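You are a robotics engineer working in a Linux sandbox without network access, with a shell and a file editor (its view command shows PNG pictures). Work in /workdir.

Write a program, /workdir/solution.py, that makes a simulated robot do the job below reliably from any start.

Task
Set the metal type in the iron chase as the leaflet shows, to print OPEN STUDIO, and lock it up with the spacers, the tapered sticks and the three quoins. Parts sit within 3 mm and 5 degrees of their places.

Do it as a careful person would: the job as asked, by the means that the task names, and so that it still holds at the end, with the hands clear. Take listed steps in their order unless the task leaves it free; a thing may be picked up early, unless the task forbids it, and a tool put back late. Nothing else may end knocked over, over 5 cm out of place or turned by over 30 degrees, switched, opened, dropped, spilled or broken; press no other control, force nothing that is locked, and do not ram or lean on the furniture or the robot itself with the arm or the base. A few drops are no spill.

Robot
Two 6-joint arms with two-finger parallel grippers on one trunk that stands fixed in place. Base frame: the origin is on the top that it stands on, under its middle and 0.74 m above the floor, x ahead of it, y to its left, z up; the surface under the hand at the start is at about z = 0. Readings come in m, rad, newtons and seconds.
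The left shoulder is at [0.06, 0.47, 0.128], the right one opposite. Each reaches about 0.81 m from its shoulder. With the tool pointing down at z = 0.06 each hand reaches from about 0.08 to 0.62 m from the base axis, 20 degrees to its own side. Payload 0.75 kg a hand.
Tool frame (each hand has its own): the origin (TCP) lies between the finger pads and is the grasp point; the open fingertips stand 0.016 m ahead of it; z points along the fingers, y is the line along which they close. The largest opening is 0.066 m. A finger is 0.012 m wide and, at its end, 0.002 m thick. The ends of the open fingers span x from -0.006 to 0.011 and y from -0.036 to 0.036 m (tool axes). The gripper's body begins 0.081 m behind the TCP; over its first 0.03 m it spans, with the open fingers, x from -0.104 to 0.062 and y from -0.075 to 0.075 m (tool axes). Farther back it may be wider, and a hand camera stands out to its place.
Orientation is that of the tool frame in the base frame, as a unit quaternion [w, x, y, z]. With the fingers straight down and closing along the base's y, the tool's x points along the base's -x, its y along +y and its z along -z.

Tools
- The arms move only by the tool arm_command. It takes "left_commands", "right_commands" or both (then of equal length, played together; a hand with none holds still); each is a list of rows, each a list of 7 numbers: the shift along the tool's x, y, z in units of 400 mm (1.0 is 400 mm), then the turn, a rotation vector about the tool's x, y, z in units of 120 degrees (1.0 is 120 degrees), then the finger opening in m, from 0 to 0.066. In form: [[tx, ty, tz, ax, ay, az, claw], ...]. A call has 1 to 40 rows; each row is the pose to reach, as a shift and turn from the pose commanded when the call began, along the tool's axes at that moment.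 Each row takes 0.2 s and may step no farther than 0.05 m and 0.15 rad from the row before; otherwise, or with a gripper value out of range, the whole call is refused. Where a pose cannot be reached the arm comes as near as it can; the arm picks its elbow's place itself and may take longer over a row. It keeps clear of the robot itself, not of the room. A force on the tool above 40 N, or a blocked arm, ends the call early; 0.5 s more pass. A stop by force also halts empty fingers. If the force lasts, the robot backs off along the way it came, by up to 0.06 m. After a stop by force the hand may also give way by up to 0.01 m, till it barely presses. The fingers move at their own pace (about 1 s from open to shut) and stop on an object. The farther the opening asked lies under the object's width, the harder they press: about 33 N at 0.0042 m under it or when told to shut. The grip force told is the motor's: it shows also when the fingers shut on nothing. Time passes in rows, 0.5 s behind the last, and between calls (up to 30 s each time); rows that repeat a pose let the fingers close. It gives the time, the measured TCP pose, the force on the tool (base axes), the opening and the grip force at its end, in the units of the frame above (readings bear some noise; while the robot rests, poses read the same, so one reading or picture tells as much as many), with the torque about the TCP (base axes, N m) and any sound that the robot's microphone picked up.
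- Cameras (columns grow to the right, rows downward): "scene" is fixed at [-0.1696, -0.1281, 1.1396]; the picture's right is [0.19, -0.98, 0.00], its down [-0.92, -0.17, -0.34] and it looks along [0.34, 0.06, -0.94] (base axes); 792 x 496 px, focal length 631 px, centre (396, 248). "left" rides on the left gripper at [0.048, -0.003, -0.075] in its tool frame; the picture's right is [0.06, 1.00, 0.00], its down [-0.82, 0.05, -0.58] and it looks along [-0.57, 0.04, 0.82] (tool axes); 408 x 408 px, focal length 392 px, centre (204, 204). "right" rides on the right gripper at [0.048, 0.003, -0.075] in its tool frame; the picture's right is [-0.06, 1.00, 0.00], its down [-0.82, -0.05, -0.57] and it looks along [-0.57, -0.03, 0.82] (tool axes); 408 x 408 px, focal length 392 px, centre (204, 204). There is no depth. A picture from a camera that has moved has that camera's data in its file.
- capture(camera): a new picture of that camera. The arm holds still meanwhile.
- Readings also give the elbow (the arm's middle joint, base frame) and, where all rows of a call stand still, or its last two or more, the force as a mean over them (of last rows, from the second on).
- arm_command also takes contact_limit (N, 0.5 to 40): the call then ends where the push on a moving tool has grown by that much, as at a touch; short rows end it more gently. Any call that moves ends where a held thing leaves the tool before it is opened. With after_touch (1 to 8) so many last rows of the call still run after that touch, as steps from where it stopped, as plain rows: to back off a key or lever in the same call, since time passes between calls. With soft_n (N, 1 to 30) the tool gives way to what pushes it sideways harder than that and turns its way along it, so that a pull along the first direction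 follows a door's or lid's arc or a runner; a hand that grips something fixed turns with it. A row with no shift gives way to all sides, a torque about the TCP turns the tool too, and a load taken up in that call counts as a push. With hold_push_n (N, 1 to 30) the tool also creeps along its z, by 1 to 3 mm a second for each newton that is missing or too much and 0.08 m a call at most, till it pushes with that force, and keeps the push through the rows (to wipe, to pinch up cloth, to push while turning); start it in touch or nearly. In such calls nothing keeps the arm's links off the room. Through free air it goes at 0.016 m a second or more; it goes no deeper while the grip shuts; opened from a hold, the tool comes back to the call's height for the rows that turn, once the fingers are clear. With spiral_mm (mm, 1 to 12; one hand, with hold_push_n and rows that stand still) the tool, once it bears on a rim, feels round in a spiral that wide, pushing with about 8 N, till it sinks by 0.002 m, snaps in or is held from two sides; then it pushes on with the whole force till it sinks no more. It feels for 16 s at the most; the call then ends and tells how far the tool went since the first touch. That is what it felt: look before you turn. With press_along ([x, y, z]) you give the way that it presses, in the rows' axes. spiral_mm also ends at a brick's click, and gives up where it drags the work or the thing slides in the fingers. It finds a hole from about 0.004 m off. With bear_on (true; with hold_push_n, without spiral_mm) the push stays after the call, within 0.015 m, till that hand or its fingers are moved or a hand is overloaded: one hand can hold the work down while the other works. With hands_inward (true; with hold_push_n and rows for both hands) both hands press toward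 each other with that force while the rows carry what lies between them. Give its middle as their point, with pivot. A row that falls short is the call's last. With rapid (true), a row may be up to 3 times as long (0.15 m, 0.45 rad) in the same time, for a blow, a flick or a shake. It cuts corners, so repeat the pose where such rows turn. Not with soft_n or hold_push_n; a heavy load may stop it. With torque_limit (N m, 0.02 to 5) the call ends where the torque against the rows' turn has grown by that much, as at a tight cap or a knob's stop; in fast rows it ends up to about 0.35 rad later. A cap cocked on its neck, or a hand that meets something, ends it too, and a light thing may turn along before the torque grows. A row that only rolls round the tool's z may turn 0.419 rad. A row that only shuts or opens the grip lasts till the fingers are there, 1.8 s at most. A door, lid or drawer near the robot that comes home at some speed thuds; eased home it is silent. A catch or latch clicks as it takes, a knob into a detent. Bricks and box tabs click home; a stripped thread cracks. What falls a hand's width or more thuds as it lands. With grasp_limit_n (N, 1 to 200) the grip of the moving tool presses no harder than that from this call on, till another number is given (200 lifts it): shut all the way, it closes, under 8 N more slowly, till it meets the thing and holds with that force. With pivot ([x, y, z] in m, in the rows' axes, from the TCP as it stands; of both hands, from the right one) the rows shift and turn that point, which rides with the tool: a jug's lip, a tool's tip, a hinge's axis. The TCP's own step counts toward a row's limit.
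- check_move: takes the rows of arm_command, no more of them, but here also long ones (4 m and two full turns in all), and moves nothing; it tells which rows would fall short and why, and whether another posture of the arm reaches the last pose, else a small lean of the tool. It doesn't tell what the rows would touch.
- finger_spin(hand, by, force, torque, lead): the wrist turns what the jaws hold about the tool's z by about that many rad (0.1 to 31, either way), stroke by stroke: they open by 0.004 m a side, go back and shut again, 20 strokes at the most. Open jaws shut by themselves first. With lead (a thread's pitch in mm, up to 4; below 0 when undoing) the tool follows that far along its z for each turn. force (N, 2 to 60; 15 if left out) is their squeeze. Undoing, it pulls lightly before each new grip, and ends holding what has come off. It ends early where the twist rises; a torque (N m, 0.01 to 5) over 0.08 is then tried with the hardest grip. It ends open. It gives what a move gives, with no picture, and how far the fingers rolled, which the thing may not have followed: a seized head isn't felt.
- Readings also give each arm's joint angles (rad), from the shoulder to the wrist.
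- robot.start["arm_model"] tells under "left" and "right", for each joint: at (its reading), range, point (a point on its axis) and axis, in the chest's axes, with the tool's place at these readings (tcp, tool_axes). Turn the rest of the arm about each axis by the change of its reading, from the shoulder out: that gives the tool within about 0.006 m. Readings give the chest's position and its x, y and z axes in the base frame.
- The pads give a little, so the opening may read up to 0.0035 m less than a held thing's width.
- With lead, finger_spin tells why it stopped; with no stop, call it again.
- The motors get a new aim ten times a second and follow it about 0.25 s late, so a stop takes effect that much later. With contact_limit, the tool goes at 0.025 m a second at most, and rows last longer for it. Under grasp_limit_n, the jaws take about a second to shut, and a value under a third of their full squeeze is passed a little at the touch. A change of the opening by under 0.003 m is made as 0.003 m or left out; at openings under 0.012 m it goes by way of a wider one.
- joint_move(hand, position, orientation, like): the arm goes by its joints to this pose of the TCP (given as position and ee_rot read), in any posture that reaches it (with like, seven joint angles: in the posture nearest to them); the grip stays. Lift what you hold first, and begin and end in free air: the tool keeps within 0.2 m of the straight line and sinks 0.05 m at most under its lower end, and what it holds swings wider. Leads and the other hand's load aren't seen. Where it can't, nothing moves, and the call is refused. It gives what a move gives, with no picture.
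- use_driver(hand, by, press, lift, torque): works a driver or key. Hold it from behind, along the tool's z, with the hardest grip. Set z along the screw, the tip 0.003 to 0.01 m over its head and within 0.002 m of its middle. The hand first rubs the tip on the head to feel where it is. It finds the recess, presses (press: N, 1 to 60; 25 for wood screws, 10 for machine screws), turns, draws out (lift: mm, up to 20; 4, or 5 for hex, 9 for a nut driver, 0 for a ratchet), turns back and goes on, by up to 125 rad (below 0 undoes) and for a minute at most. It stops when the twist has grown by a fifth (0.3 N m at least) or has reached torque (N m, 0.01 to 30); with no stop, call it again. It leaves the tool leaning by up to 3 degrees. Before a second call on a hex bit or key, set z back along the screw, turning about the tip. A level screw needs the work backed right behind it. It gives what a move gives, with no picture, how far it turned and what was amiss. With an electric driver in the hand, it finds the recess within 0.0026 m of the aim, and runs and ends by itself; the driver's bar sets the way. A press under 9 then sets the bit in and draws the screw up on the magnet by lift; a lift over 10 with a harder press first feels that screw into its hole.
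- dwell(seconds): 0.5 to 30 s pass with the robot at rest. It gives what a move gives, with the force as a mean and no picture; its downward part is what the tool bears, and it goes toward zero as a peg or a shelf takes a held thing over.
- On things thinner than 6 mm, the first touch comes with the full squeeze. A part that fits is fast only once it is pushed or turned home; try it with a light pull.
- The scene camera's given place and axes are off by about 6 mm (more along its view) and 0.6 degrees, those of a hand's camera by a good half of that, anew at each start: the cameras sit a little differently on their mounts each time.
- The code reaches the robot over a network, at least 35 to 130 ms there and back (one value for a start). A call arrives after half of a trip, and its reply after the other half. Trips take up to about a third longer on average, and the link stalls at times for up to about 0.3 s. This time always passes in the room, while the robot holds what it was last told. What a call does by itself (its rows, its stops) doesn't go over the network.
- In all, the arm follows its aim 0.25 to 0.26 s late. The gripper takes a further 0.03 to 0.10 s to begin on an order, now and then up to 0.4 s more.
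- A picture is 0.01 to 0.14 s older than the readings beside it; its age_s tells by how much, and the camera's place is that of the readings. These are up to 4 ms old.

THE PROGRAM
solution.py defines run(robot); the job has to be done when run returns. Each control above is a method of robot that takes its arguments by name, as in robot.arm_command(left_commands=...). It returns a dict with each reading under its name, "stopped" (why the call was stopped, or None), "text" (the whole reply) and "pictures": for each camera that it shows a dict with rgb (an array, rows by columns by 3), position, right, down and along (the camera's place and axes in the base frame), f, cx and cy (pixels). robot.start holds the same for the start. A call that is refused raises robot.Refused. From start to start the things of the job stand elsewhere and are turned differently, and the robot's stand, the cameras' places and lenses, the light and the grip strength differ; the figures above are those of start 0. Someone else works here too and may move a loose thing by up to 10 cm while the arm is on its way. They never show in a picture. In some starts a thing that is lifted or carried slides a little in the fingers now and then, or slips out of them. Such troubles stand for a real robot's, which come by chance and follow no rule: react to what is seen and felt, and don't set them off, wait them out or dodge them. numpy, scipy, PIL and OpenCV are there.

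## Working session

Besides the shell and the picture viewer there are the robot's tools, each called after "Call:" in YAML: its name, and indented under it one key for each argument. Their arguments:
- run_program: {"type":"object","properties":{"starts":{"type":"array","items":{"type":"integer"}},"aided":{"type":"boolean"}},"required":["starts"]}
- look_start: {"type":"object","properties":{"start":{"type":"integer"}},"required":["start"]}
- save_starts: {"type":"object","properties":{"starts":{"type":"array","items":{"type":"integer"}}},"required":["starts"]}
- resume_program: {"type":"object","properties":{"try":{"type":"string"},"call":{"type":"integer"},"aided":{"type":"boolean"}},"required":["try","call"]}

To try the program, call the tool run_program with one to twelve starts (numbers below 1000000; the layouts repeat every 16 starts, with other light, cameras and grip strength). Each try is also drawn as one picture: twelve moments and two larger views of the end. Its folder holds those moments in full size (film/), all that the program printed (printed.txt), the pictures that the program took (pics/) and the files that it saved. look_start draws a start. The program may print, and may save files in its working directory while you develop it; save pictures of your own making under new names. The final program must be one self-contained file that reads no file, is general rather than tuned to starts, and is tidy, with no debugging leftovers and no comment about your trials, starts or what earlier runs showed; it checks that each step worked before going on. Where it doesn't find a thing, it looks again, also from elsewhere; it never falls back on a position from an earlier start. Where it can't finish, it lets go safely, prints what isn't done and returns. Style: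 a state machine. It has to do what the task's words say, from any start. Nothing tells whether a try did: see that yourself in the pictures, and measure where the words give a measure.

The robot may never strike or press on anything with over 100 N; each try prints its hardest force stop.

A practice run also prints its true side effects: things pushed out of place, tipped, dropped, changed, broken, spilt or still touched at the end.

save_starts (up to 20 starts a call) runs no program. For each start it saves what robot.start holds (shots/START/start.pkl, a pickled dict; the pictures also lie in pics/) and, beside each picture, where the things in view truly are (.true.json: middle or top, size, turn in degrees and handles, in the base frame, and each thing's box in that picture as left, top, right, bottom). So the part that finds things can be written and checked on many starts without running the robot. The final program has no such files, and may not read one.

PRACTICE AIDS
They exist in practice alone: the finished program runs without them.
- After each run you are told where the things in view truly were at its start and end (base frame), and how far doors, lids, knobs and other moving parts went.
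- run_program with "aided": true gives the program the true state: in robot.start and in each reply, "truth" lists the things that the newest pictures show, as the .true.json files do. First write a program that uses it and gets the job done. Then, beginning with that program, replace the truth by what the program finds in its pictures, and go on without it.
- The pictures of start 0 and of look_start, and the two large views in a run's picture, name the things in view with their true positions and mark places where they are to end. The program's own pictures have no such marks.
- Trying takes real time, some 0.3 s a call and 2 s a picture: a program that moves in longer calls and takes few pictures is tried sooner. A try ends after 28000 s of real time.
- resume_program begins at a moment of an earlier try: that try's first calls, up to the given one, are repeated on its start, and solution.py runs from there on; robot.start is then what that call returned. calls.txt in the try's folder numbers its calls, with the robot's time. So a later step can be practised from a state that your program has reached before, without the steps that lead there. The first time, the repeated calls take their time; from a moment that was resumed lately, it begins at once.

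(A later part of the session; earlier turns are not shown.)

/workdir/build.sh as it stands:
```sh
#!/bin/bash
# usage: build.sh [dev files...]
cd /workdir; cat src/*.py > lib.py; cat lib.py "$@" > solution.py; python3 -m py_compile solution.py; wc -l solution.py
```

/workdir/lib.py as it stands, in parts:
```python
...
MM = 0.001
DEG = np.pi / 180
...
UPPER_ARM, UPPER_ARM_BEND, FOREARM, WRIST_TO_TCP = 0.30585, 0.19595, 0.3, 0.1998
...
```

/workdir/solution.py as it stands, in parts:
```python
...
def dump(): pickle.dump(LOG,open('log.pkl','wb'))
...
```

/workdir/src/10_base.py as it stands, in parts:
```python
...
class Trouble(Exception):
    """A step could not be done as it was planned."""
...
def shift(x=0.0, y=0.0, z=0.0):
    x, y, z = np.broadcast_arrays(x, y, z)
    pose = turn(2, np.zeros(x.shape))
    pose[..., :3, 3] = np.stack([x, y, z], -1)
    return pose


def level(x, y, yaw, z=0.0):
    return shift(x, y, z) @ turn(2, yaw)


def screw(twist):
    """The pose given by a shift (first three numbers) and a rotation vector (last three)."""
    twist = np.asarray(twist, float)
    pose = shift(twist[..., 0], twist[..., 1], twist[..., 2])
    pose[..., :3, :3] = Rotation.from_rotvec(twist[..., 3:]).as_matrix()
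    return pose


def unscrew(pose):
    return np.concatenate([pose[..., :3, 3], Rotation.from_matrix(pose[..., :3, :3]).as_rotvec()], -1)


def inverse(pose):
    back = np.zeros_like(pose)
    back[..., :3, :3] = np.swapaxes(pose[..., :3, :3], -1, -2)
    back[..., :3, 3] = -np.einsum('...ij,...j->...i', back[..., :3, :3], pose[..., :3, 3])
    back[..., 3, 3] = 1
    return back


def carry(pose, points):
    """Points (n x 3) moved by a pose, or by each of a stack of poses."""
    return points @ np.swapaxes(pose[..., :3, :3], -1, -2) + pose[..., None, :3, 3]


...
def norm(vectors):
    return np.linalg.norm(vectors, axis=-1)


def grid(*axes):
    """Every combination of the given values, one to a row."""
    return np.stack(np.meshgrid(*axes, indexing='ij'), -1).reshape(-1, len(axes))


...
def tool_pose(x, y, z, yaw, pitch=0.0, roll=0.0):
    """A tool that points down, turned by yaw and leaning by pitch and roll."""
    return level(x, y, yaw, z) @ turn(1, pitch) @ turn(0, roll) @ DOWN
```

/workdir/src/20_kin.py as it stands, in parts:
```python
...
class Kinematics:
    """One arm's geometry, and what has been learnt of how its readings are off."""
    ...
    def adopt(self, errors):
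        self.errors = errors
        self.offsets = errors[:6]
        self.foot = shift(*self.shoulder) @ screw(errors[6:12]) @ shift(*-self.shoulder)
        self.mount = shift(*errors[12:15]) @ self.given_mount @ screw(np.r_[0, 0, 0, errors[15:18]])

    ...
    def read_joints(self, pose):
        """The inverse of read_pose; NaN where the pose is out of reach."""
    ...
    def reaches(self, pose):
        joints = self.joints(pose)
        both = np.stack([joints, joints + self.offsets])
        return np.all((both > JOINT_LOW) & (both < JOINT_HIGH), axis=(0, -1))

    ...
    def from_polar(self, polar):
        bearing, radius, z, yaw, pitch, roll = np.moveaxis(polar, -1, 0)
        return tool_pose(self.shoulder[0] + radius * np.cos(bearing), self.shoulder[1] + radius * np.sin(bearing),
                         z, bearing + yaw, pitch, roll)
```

```bash
cd /workdir && cat > src/30_grip.py <<'EOF'
# ---------------------------------------------------------------------------------------------
# The gripper's shape, in the tool frame
# ---------------------------------------------------------------------------------------------

WIDE_OPEN = 0.066
TIP = 0.016
# Cuts through a finger: height over its tip, its x from and to, its y (beyond the tip's inner face) from and to.
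FINGER_CUTS = np.array([[0, -6, 6, 0, 2], [48, -21, 21, 3.6, 21], [58, -24, 31, 4.3, 24], [74, -26, 31, 5.5, 25]]) * MM
# Balls that hold the rest of the hand: x, y, z, radius.
HAND_BALLS = np.array([
    [0, 0, -0.095, 0.04], [0.012, 0.058, -0.095, 0.027], [-0.012, 0.058, -0.095, 0.027],
    [0.012, -0.058, -0.095, 0.027], [-0.012, -0.058, -0.095, 0.027], [0.052, 0, -0.08, 0.016],
    [-0.088, 0, -0.125, 0.036], [-0.05, 0, -0.14, 0.025], [0, 0, -0.15, 0.04], [0, 0, -0.2, 0.045],
    [0, 0.04, -0.05, 0.028], [0, -0.04, -0.05, 0.028], [0, 0.034, -0.005, 0.014], [0, -0.034, -0.005, 0.014]])


def finger_corners(side, opening):
    """The four corners of each cut through a finger (cuts x 4 x 3)."""
    return np.array([[(x, side * (opening / 2 + y), TIP - height) for x, y in ((x0, y0), (x1, y0), (x1, y1), (x0, y1))]
                     for height, x0, x1, y0, y1 in FINGER_CUTS])


EOF
cat > src/40_view.py <<'EOF'
# ---------------------------------------------------------------------------------------------
# Pictures
# ---------------------------------------------------------------------------------------------

def camera_pose(shot):
    pose = shift(*shot['position'])
    pose[:3, :3] = Rotation.from_matrix(np.array([shot['right'], shot['down'], shot['along']]).T).as_matrix()
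    return pose


def sample(image, pixels):
    """Bilinear samples of an image at pixels (... x 2)."""
    flat = np.clip(np.nan_to_num(pixels.reshape(-1, 2), nan=-9), -9, 9000).astype(np.float32)
    padded = np.pad(flat, ((0, -len(flat) % 1024), (0, 0))).reshape(-1, 1024, 2)
    values = cv2.remap(image, padded, None, cv2.INTER_LINEAR, borderMode=cv2.BORDER_CONSTANT)
    return values.reshape(-1, *image.shape[2:])[:len(flat)].reshape(pixels.shape[:-1] + image.shape[2:])


class Lens:
    def __init__(self, shot):
        self.rows, self.columns = shot['rgb'].shape[:2]
        self.focal = shot['f']
        self.centre = np.array([shot['cx'], shot['cy']]) - 0.5

    def pixels(self, points):
        """Where points of the camera's frame show."""
        return points[..., :2] / np.maximum(points[..., 2:], 1e-3) * self.focal + self.centre

    def rays(self, pixels):
        flat = (pixels - self.centre) / self.focal
        return np.concatenate([flat, np.ones_like(flat[..., :1])], -1)

    def room(self, mount, opening):
        """For each pixel, how many pixels away the nearest finger or border is."""
        free = np.zeros((self.rows, self.columns), np.uint8)
        free[1:-1, 1:-1] = 1
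        for side in (-1, 1):
            cuts = self.pixels(carry(inverse(mount), finger_corners(side, opening)))
            for lower, upper in zip(cuts, cuts[1:]):
                hull = cv2.convexHull(np.clip(np.r_[lower, upper], -2e4, 2e4).round().astype(np.int32))
                cv2.fillConvexPoly(free, hull, 0)
        return cv2.distanceTransform(free, cv2.DIST_L2, 3)


class View:
    """One picture of a hand's camera."""

    def __init__(self, arm, shot):
        self.arm, self.lens, self.opening = arm, arm.lens, arm.width
        self.rgb = np.asarray(shot['rgb'])[..., :3]
        read = camera_pose(shot) @ inverse(arm.kinematics.given_mount)
        read[:3, 3] = arm.read[:3, 3]
        self.joints = arm.kinematics.read_joints(read)
        self.log = np.log(cv2.GaussianBlur(self.rgb.astype(np.float32), (0, 0), 0.7) + 8)
        self.settle()

    def settle(self, nudge=np.eye(4)):
        """Works out the camera's place from the arm's calibration."""
        self.tool = self.arm.kinematics.pose(self.joints) @ nudge
        self.pose = self.tool @ self.arm.kinematics.mount
        self.eye = self.pose[:3, 3]
        self.room = self.lens.room(self.arm.kinematics.mount, self.opening)

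    def pixels(self, points):
        return self.lens.pixels((points - self.eye) @ self.pose[:3, :3])

    def on_plane(self, pixels, height):
        rays = self.lens.rays(pixels) @ self.pose[:3, :3].T
        return self.eye + rays * (height - self.eye[2]) / np.minimum(rays[..., 2:], -1e-3)


def chroma(log):
    """Blueness and greenness against red, of logarithmic colours."""
    return np.stack([log[..., 2] - log[..., 0], log[..., 1] - log[..., 0]], -1)


EOF
cat > src/45_calib.py <<'EOF'
# ---------------------------------------------------------------------------------------------
# Self-calibration on the table's grain
# ---------------------------------------------------------------------------------------------

def wood_chroma(views):
    """The table's colour as this camera gives it: the commonest warm colour in its pictures."""
    colours = np.concatenate([chroma(view.log)[view.room > 15][::11] for view in views])
    colours = colours[(colours[:, 0] < -0.25) & (colours[:, 1] > -0.45)]
    middle = np.median(colours, 0)
    return np.median(colours[norm(colours - middle) < 0.15], 0)


def grain_features(view):
    """Marks in the table's grain: their pixels, their rough places and their descriptors."""
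    cell, cells = 0.7 * MM, 560
    middle = view.on_plane(view.lens.centre - (0, 60), 0)
    steps = (np.arange(cells) - cells / 2) * cell
    points = np.stack([*np.meshgrid(middle[0] + steps, middle[1] + steps), np.zeros((cells, cells))], -1)
    pixels = view.pixels(points)
    log = sample(view.log, pixels)
    wood = (norm(chroma(log) - view.arm.wood) < 0.2) & (sample(view.room, pixels) > 8)
    wood = cv2.morphologyEx(wood.astype(np.uint8), cv2.MORPH_CLOSE, np.ones((11, 11)))
    grey = log.mean(-1)
    grey = cv2.GaussianBlur(grey, (0, 0), 0.8) - cv2.GaussianBlur(grey, (0, 0), 7)
    marks, descriptors = cv2.SIFT_create(900, contrastThreshold=0.02).detectAndCompute(
        np.clip(128 + 900 * grey, 0, 255).astype(np.uint8), cv2.erode(wood, np.ones((13, 13))))
    if len(marks) < 12:
        return None
    places = middle[:2] + (np.array([mark.pt for mark in marks]) - 0.25 - cells / 2) * cell
    return view.pixels(np.c_[places, np.zeros(len(places))]), places, descriptors


def match_grain(views):
    """Rows of: two views' numbers and the rays along which they see the same mark."""
    found = [(number, grain_features(view)) for number, view in enumerate(views)]
    rows = []
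    for (i, first), (j, second) in itertools.combinations([item for item in found if item[1]], 2):
        if norm(first[1].mean(0) - second[1].mean(0)) > 0.35:
            continue
        gaps = np.hypot(*(first[1].T[:, :, None] - second[1].T[:, None, :]))
        pairs = cv2.BFMatcher().knnMatch(first[2], second[2], k=2, mask=(gaps < 0.1).astype(np.uint8))
        pairs = np.array([(pair[0].queryIdx, pair[0].trainIdx) for pair in pairs
                          if len(pair) == 2 and pair[0].distance < 0.75 * pair[1].distance])
        if len(pairs) < 12:
            continue
        warp, agree = cv2.findHomography(first[1][pairs[:, 0]] / MM, second[1][pairs[:, 1]] / MM, cv2.RANSAC, 0.9)
        if warp is None or agree.sum() < 12:
            continue
        pairs = pairs[agree[:, 0] > 0]
        for a, b in pairs[::len(pairs) // 50 + 1]:
            rows.append(np.r_[i, j, views[i].lens.rays(first[0][a]), views[j].lens.rays(second[0][b])])
    return np.array(rows).reshape(-1, 8)


def calibrate(arms, views):
    """Fits both arms' errors so that all pictures agree on the table. Gives each view's match count."""
    matches = match_grain(views)
    first, second = matches[:, 0].astype(int), matches[:, 1].astype(int)
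    size = len(Kinematics.SPREAD)
    spread = np.r_[np.tile(Kinematics.SPREAD, len(arms)), np.tile([0.2 * MM] * 3 + [0.04 * DEG] * 3, len(views))]
    prior = np.zeros(len(spread))
    for number, arm in enumerate(arms):
        if arm.mount_shift is not None:
            prior[number * size + 12:number * size + 15] = arm.mount_shift
            spread[number * size + 12:number * size + 15] = arm.mount_doubt
    values = np.r_[np.concatenate([arm.kinematics.errors for arm in arms]), np.zeros(6 * len(views))]
    joints = np.array([view.joints for view in views])
    owner = np.array([arms.index(view.arm) for view in views])

    def cameras(values):
        poses = np.zeros((len(views), 4, 4))
        nudges = screw(values[size * len(arms):].reshape(-1, 6))
        for number, arm in enumerate(arms):
            arm.kinematics.adopt(values[number * size:(number + 1) * size])
            own = owner == number
            poses[own] = arm.kinematics.pose(joints[own]) @ nudges[own] @ arm.kinematics.mount
        return poses

    def misses(a, b):
        rays = np.einsum('nij,nj->ni', a[:, :3, :3], matches[:, 2:5])
        marks = a[:, :3, 3] - rays * (a[:, 2, 3] / rays[:, 2])[:, None]
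        seen = np.einsum('nji,nj->ni', b[:, :3, :3], marks - b[:, :3, 3])
        return (seen[:, :2] / seen[:, 2:] - matches[:, 5:7]) * views[0].lens.focal

    tiny, rows = 1e-6, np.arange(len(matches))
    for round_number in range(18):
        poses = cameras(values)
        miss = misses(poses[first], poses[second])
        by_camera = np.zeros((len(matches), 2, len(views), 6))
        for axis, step in enumerate(screw(np.eye(6) * tiny)):
            by_camera[rows, :, first, axis] = (misses(poses[first] @ step, poses[second]) - miss) / tiny
            by_camera[rows, :, second, axis] = (misses(poses[first], poses[second] @ step) - miss) / tiny
        chain = np.array([unscrew(inverse(poses) @ cameras(values + step)).ravel() / tiny
                          for step in np.eye(len(values)) * tiny]).T
        weight = np.repeat(2 / (1 + (norm(miss) / max(1.0, 80 * 0.65 ** round_number)) ** 2), 2)
        by_camera = by_camera.reshape(2 * len(matches), 6 * len(views))
        normal = chain.T @ (by_camera.T @ (by_camera * weight[:, None])) @ chain + np.diag(spread ** -2)
        slope = chain.T @ (by_camera.T @ (weight * miss.ravel())) + (values - prior) / spread ** 2
        values = values - np.linalg.solve(normal, slope)
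    cameras(values)
    for view, nudge in zip(views, screw(values[size * len(arms):].reshape(-1, 6))):
        view.settle(nudge)
    good = norm(miss) < 1.5
    return np.bincount(np.r_[first[good], second[good]], minlength=len(views))


EOF
cat > src/60_arm.py <<'EOF'
# ---------------------------------------------------------------------------------------------
# Moving an arm
# ---------------------------------------------------------------------------------------------

class Arm:
    """Moves one arm to true poses, allowing for its calibration, its sag and its joints' friction."""

    FRICTION = np.array([4.0, 8.0, 6.0, 4.0, 4.0, 4.5]) * 1e-3

    def __init__(self, robot, hand):
        self.robot, self.hand = robot, hand
        self.side = 1 if hand == 'left' else -1
        start, shot = robot.start, robot.start['pictures'][hand]
        self.lens = Lens(shot)
        self.read = self.read_pose(start)
        shoulder = np.add(start['arm_model'][hand]['point'][1], (0, 0, start['chest position'][2]))
        mount = inverse(self.read) @ camera_pose(shot)
        self.kinematics = Kinematics(shoulder, mount)
        self.wood = self.mount_shift = self.mount_doubt = None
        self.opening = WIDE_OPEN
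        self.heading = np.zeros(6)
        self.take(start)
        self.aim, self.wanted = self.read, self.joints
        self.aim_known = False

    def read_pose(self, reply):
        w, x, y, z = reply[f'{self.hand}_ee_rot']
        pose = shift(*reply[f'{self.hand}_position'])
        pose[:3, :3] = Rotation.from_quat([x, y, z, w]).as_matrix()
        return pose

    def take(self, reply):
        self.read = self.read_pose(reply)
        self.joints = self.kinematics.read_joints(self.read)
        self.width = reply[f'{self.hand}_width']
        self.force = np.array(reply[f'{self.hand}_ft_force'])

    @property
    def pose(self):
        return self.kinematics.pose(self.joints)

    @property
    def goal(self):
        return self.kinematics.pose(self.wanted)

    @staticmethod
    def sag(joints):
        """How far the weight of the arm pulls each joint past its aim."""
        q = np.moveaxis(joints, -1, 0)
        upper, fore = np.sin(q[1] + UPPER_ARM_BEND), np.sin(q[1] + q[2])
        zero = np.zeros_like(upper)
        return np.stack([zero, 0.012 * upper + 0.006 * fore, 0.008 * fore, zero, zero, zero], -1)

    def fix_aim(self):
        """Makes the commanded pose known exactly, by commanding it outright. Only in free air."""
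        x, y, z, w = Rotation.from_matrix(self.aim[:3, :3]).as_quat()
        try:
            self.take(self.robot.joint_move(hand=self.hand, position=self.aim[:3, 3].tolist(),
                                            orientation=[float(part) for part in (w, x, y, z)]))
            self.aim_known = True
        except self.robot.Refused:
            pass

    def follow(self, poses, openings=None, **options):
        """Runs the tool through true poses, one to a row. Gives why it stopped, or None."""
        joints = self.kinematics.joints(np.array(poses))
        if np.isnan(joints).any():
            raise Trouble('a pose is out of reach')
        aims, last = [], self.wanted
        for row in joints:
            self.heading = np.clip(self.heading + (row - last) / 0.002, -1, 1)
            aims.append(row - self.sag(row) + self.heading * self.FRICTION)
            last = row
        self.wanted = joints[-1]
        openings = [self.opening] * len(aims) if openings is None else openings
        return self.send(self.kinematics.read_pose(np.array(aims)), openings, **options)

    def send(self, aims, openings, **options):
        """Sends commanded poses in as many calls as it takes. Gives why it stopped, or None."""
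        rows, last = [], self.aim
        for aim, opening in zip(aims, openings):
            step = unscrew(inverse(last) @ aim)
            parts = int(max(norm(step[:3]) / 0.049, norm(step[3:]) / 0.148)) + 1
            rows += [(last @ screw(step * part / parts), opening) for part in range(1, parts + 1)]
            last = aim
        while rows:
            steps = unscrew(inverse(self.aim) @ np.array([aim for aim, _ in rows[:40]]))
            far = np.flatnonzero((norm(steps[:, :3]) > 0.39) | (norm(steps[:, 3:]) > 2.05))
            count = far[0] if len(far) else len(steps)
            commands = [[*(step[:3] / 0.4).tolist(), *(step[3:] / (120 * DEG)).tolist(), float(opening)]
                        for step, (_, opening) in zip(steps[:count], rows)]
            reply = self.robot.arm_command(**{f'{self.hand}_commands': commands}, **options)
            self.take(reply)
            self.aim, self.opening = rows[count - 1]
            if reply['stopped']:
                self.aim, self.wanted, self.aim_known = self.read, self.joints, False
                self.heading = np.zeros(6)
                return reply['stopped']
            rows = rows[count:]
        return None

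    def look(self):
        return View(self, self.robot.capture(camera=self.hand)['pictures'][self.hand])


EOF
cat > src/55_room.py <<'EOF'
# ---------------------------------------------------------------------------------------------
# Clearance from the big things, and ways between poses
# ---------------------------------------------------------------------------------------------

class Room:
    """The things that stand taller than the parts: the post, the arms' feet and the leaflet."""

    LEAFLET_LEAN = 17 * DEG
    NEXT_BENCH = -0.665

    def __init__(self, arms):
        # Upright cylinders: x, y, radius, top.
        self.cylinders = [(0, 0, 0.05, 0.06), (0, 0, 0.036, 1.0)]
        for arm in arms:
            x, y, _ = arm.kinematics.shoulder
            self.cylinders += [(x, y, 0.072, 0.085), (x, y, 0.058, 0.175), (x - 0.12, y, 0.06, 0.06)]
        # The middle of the leaflet's foot, with x pointing behind it, and half its width.
        self.leaflet, self.leaflet_half = level(0.475, 0, 0), 0.36

    def distance(self, points):
        x, y, z = np.moveaxis(points, -1, 0)
        gaps = [y - self.NEXT_BENCH + np.maximum(0, z - 0.3)]
        for cx, cy, radius, top in self.cylinders:
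            out, up = np.hypot(x - cx, y - cy) - radius, z - top
            gaps.append(np.minimum(np.maximum(out, up), 0) + np.hypot(np.maximum(out, 0), np.maximum(up, 0)))
        behind, along, _ = np.moveaxis((points - self.leaflet[:3, 3]) @ self.leaflet[:3, :3], -1, 0)
        front = z * np.sin(self.LEAFLET_LEAN) - behind * np.cos(self.LEAFLET_LEAN)
        gaps.append(np.maximum.reduce([front, np.abs(along) - self.leaflet_half, z - 0.33]))
        return np.min(gaps, 0)

    def clearance(self, poses, balls=HAND_BALLS):
        """The least gap between the hand (or these balls of the tool frame) and the big things."""
        return (self.distance(carry(poses, balls[:, :3])) - balls[:, 3]).min(-1)

    def way(self, arm, goal, balls=HAND_BALLS, margin=0.012):
        """Tool poses, one to a row, from where the arm is to the goal."""
        kinematics, start = arm.kinematics, arm.goal
        first, last = kinematics.polar(start), kinematics.polar(goal)
        ends = self.clearance(np.array([start, goal]), balls)

        def attempt(stops):
            poses = []
            for a, b in zip(stops, stops[1:]):
                change = np.abs(b - a)
                length = np.hypot(change[0] * max(a[1], b[1]), norm(change[1:3]))
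                twist = np.hypot(abs(b[0] + b[3] - a[0] - a[3]), norm(change[4:]))
                rows = int(max(length / 0.042, twist / 0.13)) + 1
                poses.append(kinematics.from_polar(a + np.outer(np.arange(1, rows + 1) / rows, b - a)))
            poses = np.concatenate(poses)
            rows = np.arange(len(poses))
            needed = np.minimum(margin, np.minimum(ends[0] + 0.002 * rows, ends[1] + 0.002 * rows[::-1]) - 0.001)
            free = kinematics.reaches(poses[:-1]).all() and (self.clearance(poses, balls) >= needed).all()
            return poses if free else None

        poses = attempt([first, last])
        if poses is not None:
            return poses
        lowest = max(first[2], last[2])
        bearings = np.r_[np.linspace(first[0], last[0], 3), -arm.side * np.array([15, 40, 60]) * DEG]
        places = grid(bearings, [0.24, 0.3, 0.36, 0.42, 0.48], [lowest, lowest + 0.05])
        detours = norm((places - first[:3]) * (0.4, 1, 1)) + norm((places - last[:3]) * (0.4, 1, 1))
        for place in places[np.argsort(detours)]:
            for turns in ([(first[3:] + last[3:]) / 2], [first[3:], last[3:]]):
                poses = attempt([first, *[np.r_[place, turned] for turned in turns], last])
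                if poses is not None:
                    return poses
        raise Trouble(f'no free way for the {arm.hand} hand')


def travel(arm, room, goal, balls=HAND_BALLS):
    if not arm.aim_known:
        arm.fix_aim()
    poses = list(room.way(arm, goal, balls))
    before = poses[-2] if len(poses) > 1 else arm.goal
    easing = before @ screw(unscrew(inverse(before) @ goal) * 0.8)
    return arm.follow(poses[:-1] + [easing, goal, goal])


EOF
cat > src/70_survey.py <<'EOF'
# ---------------------------------------------------------------------------------------------
# Choosing where to look from
# ---------------------------------------------------------------------------------------------

TABLE_CELLS = np.c_[grid(np.arange(-0.04, 0.67, 0.02), np.arange(-0.6, 0.57, 0.02), [0.01])]


def coverage(arm, tools, points):
    """Which of the points the hand's camera shows well from each of these tool poses."""
    cameras = tools @ arm.kinematics.mount
    pixels = arm.lens.pixels(carry(inverse(cameras), points))
    sight = cameras[..., None, :3, 3] - points
    steep = sight[..., 2] > np.cos(40 * DEG) * norm(sight)
    return steep & (sample(arm.lens.room(arm.kinematics.mount, WIDE_OPEN), pixels) > 22)


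def best_outlook(arm, room, points, worth, heights, yaws, pitches):
    """The tool pose that shows most of what is worth seeing, what it shows, and its gain."""
    polar = grid(-arm.side * np.arange(-12, 110, 5) * DEG, np.arange(0.16, 0.62, 0.03), heights, yaws, pitches, [0])
    tools = arm.kinematics.from_polar(polar)
    free = arm.kinematics.reaches(tools) & (room.clearance(tools) > 0.03) & (arm.side * tools[:, 1, 3] > -0.06)
    if not free.any():
        return None, None, 0
    polar, tools = polar[free], tools[free]
    shown = coverage(arm, tools, points)
    effort = np.abs(polar - arm.kinematics.polar(arm.goal)) @ (2, 5, 5, 1.5, 1.5, 1.5)
    gains = shown @ worth
    best = np.argmax(gains / (12 + effort))
    return tools[best], shown[best], gains[best]


EOF
mkdir -p dev; cat > dev/hook.py <<'EOF'


# ======== development hook ========
import pickle as _pickle, time as _time
np.set_printoptions(precision=3, suppress=True, linewidth=200)
REC = []
MOVES = []
class _Rec:
    def __init__(s, robot):
        s._r = robot; s.Refused = robot.Refused; s.start = robot.start; REC.append(('start', {}, robot.start))
    def __getattr__(s, name):
        def call(**kw):
            try: r = getattr(s._r, name)(**kw)
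            except s.Refused as e:
                REC.append((name, kw, ('refused', str(e)))); raise
            REC.append((name, kw, r)); return r
        return call
_send = Arm.send
def _logged_send(self, aims, openings, **o):
    q0 = self.joints; r = _send(self, aims, openings, **o)
    MOVES.append(dict(hand=self.hand, n=len(REC), q0=q0, q=self.joints, aim=self.kinematics.read_joints(self.aim), wanted=self.wanted, heading=self.heading.copy(), F=self.force, stopped=r, known=self.aim_known,
                      Tq=REC[-1][2].get(self.hand + '_wrist_torque') if REC else None))
    return r
Arm.send = _logged_send
_run = globals().get('run')
def run(robot):
    t = _time.time()
    try: (globals().get('experiment') or _run)(_Rec(robot))
    finally:
        _pickle.dump(dict(rec=REC, moves=MOVES), open('rec.pkl', 'wb')); print('real %.0f s' % (_time.time() - t))
EOF
cat > dev/e4.py <<'EOF'
OUTLOOKS=[(0.21,0,-10),(0.21,50,10),(0.2,100,-15),(0.15,145,15),(0.21,90,15),(0.21,30,-20),(0.21,-20,10),(0.2,-70,-15),(0.21,-110,10),(0.15,-145,-10),(0.21,-60,-5),(0.21,0,-15),(0.11,20,20),(0.1,-10,-10)]
def experiment(robot):
    arms=[Arm(robot,h) for h in ('left','right')]; room=Room(arms); views=[]
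    def park(arm): travel(arm,room,arm.kinematics.from_polar(np.array([-arm.side*8*DEG,0.3,0.2,0,0,0])))
    park(arms[1])
    for arm in arms:
        d=norm(TABLE_CELLS[:,:2]-arm.kinematics.shoulder[:2])
        worth=((d<0.62)&(d>0.1)&(arm.side*TABLE_CELLS[:,1]>-0.1))*np.where((TABLE_CELLS[:,0]>0.54),0.4,1.0)
        for z,yaw,pitch in OUTLOOKS:
            T,shown,gain=best_outlook(arm,room,TABLE_CELLS,worth,[z],[yaw*DEG],[pitch*DEG])
            if T is None: print('none',z,yaw,pitch); continue
            r=travel(arm,room,T)
            if r: print(r)
            views.append(arm.look()); worth[shown]*=0.25
        arm.wood=wood_chroma([v for v in views if v.arm is arm])
        if arm.side>0: park(arm)
    t=_time.time(); n=calibrate(arms,views); print('cal',_time.time()-t,n)
    for arm in arms:
        e=arm.kinematics.errors; print(arm.wood,'dq',e[:6]/DEG,'foot',e[6:9]/MM,e[9:11]/DEG,'mount',e[12:15]/MM,e[15:]/DEG)
    rng=np.random.default_rng(0)
    for arm in arms[::-1]:
        travel(arm,room,tool_pose(0.25,arm.side*0.2,0.09,-arm.side*90*DEG,-25*DEG))
        for w in (0.05,0.03,0.015,0.008,0,0.066):
            arm.follow([arm.goal],[w]); arm.look()
        for k in range(8):
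            while True:
                T=tool_pose(rng.uniform(.15,.36),arm.side*rng.uniform(-.08,.3),0.1,-arm.side*60*DEG+rng.uniform(-1,1),rng.uniform(-.4,.1))
                if arm.kinematics.reaches(T) and arm.kinematics.reaches(shift(z=-.05)@T) and room.clearance(shift(z=-.05)@T)>0.02: break
            travel(arm,room,T); arm.look()
            arm.follow([shift(z=-z)@T for z in (.02,.035,.043,.045,.045)]); arm.look()
            d=rng.normal(size=2); d*=0.01/norm(d)
            if arm.kinematics.reaches(shift(*d,-0.045)@T): arm.follow([shift(*(d*f),-0.045)@T for f in (.5,1,1)])
            arm.follow([T])
        if arm.side<0:
            travel(arm,room,tool_pose(0.3,-0.12,0.2,170*DEG,-35*DEG)); arm.look()
        park(arm)
    robot.capture(camera='scene')
EOF
./build.sh dev/e4.py dev/hook.py
cat > dev/fake.py <<'EOF'
"""Ideal kinematic stand-in for dry runs of motion code."""
import sys,numpy as np,pickle
from scipy.spatial.transform import Rotation as Rot
class Fake:
    class Refused(Exception): pass
    def __init__(s,n):
        s.start=pickle.load(open(f'/workdir/shots/{n}/start.pkl','rb')); s.T={}; s.M={}; s.t=0; s.w={'left':.066,'right':.066}
        for h in s.w:
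            T=np.eye(4); T[:3,3]=s.start[h+'_position']; q=s.start[h+'_ee_rot']; T[:3,:3]=Rot.from_quat(q[1:]+q[:1]).as_matrix(); s.T[h]=T
            p=s.start['pictures'][h]; C=np.eye(4); C[:3,3]=p['position']; C[:3,:3]=np.array([p['right'],p['down'],p['along']]).T; s.M[h]=np.linalg.inv(T)@C
    def rep(s):
        r={'stopped':None,'clock':s.t}
        for h,T in s.T.items():
            q=Rot.from_matrix(T[:3,:3]).as_quat(); r.update({h+'_position':T[:3,3].tolist(),h+'_ee_rot':[q[3],*q[:3]],h+'_width':s.w[h],h+'_ft_force':[0,0,0]})
        return r
    def joint_move(s,hand,position,orientation): return s.rep()
    def arm_command(s,**k):
        for h in s.T:
            if h+'_commands' in k:
                r=k[h+'_commands'][-1]; D=np.eye(4); D[:3,3]=np.array(r[:3])*.4; D[:3,:3]=Rot.from_rotvec(np.radians(np.array(r[3:6])*120)).as_matrix(); s.T[h]=s.T[h]@D; s.w[h]=r[6]; s.t+=.5+.2*len(k[h+'_commands'])
        return s.rep()
    def capture(s,camera):
        p=dict(s.start['pictures'][camera])
        if camera!='scene':
            C=s.T[camera]@s.M[camera]; p.update(position=C[:3,3],right=C[:3,0],down=C[:3,1],along=C[:3,2])
        return {'pictures':{camera:p}}
EOF
cat > t.py <<'EOF'
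import sys; sys.path.insert(0,'dev')
import solution as S, fake, numpy as np, cv2
F=fake.Fake(0)
def cal(arms,views):
    cov=sum(S.coverage(v.arm,v.tool,S.TABLE_CELLS).astype(int) for v in views).reshape(36,-1)
    print('t',F.t)
    for r in cov[::-1]: print(''.join(str(min(c,9)) if c else '.' for c in r[::-1]))
S.calibrate=cal
S.experiment(S._Rec(F)); print(F.t)
EOF
time python3 t.py
```

```text
665 solution.py
t 90.7
...........................................................
...........................................................
.11111.....................................................
111111.....................................................
111111..............111..................111.........1...1.
111111...111.......111111................1111......111..111
111122...1111......11111111..............1111......11111111
111222...1111....1...1111111............11111.......1111111
.1222211111111..111111111111.11..1111111111111...1112111111
..2222112.1111..1111111211112111.1111111111111.111111222111
..2222111111111.111111112111221111112111111111.111111222111
.12221111121111..111111111122311123222111111222111111122221
.121121111.1111...11112111.23332233321111111222111111122221
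..11221111.222211111222211234333232221111111122111111112211
..1222111212222111113222223333332322111112221111.......1111
.13332111.12222111111122234333333222111122111111121..111111
..233221..1222111121.1122331222222311111211112..1211111121.
..22232.11222111122211113321122222221112111111112221.222211
..112111111221111121111132212222211121222111111122211222221
.1111111111221111121111233212222221123222111111122211222221
.1111111111221111111111233312222211122222111111222111122222
.1111111222221111111112233322333211211221111111222111122222
.111111122222122211122123321334341.111111111111222111122222
.111111112233222222221122322233322211.111211111221111112222
.111111112223222222222122322224322321.111111111221111112222
.111..111111111111111222123223332332111112111.1221111111221
.111....111111111111122111323331233221111322111211....11221
...1......1.11111111122211233321233322222322111111......1..
............1111111111.11.233321222322222122111............
............111111111..112233312222211111122111............
............11111111...12223331222211111112111.............
.........11111111111....1232221222111111111111.............
.........11111111111....12312212211111111111111............
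.........11111111111....111111121111111111.................
..........111111111111...11....11111111111.................
................11111....11....111....1111.................
cal 0.03343391418457031 None
[-0.59  -0.188] dq [0. 0. 0. 0. 0. 0.] foot [0. 0. 0.] [0. 0.] mount [0. 0. 0.] [0. 0. 0.]
[-0.548 -0.137] dq [0. 0. 0. 0. 0. 0.] foot [0. 0. 0.] [0. 0.] mount [0. 0. 0.] [0. 0. 0.]
218.5999999999999
real	0m2.013s
user	0m3.055s
sys	0m0.346s
```

```bash
cd /workdir && ls && wc -l src/*.py dev/*.py && cat build.sh
```

```text
__pycache__
ba.py
build.sh
dev
e1.py
e2.py
e3.py
exp_lib.py
fitk.py
kin0.py
lib.py
mont.py
pics
runs
shots
solution.py
src
start0
t.py
util.py
view
  106 src/10_base.py
   74 src/20_kin.py
   22 src/30_grip.py
   76 src/40_view.py
  106 src/45_calib.py
   78 src/55_room.py
  105 src/60_arm.py
   31 src/70_survey.py
   37 dev/e4.py
   26 dev/fake.py
   30 dev/hook.py
  691 total
#!/bin/bash
# usage: build.sh [dev files...]
cd /workdir; cat src/*.py > lib.py; cat lib.py "$@" > solution.py; python3 -m py_compile solution.py; wc -l solution.py
```

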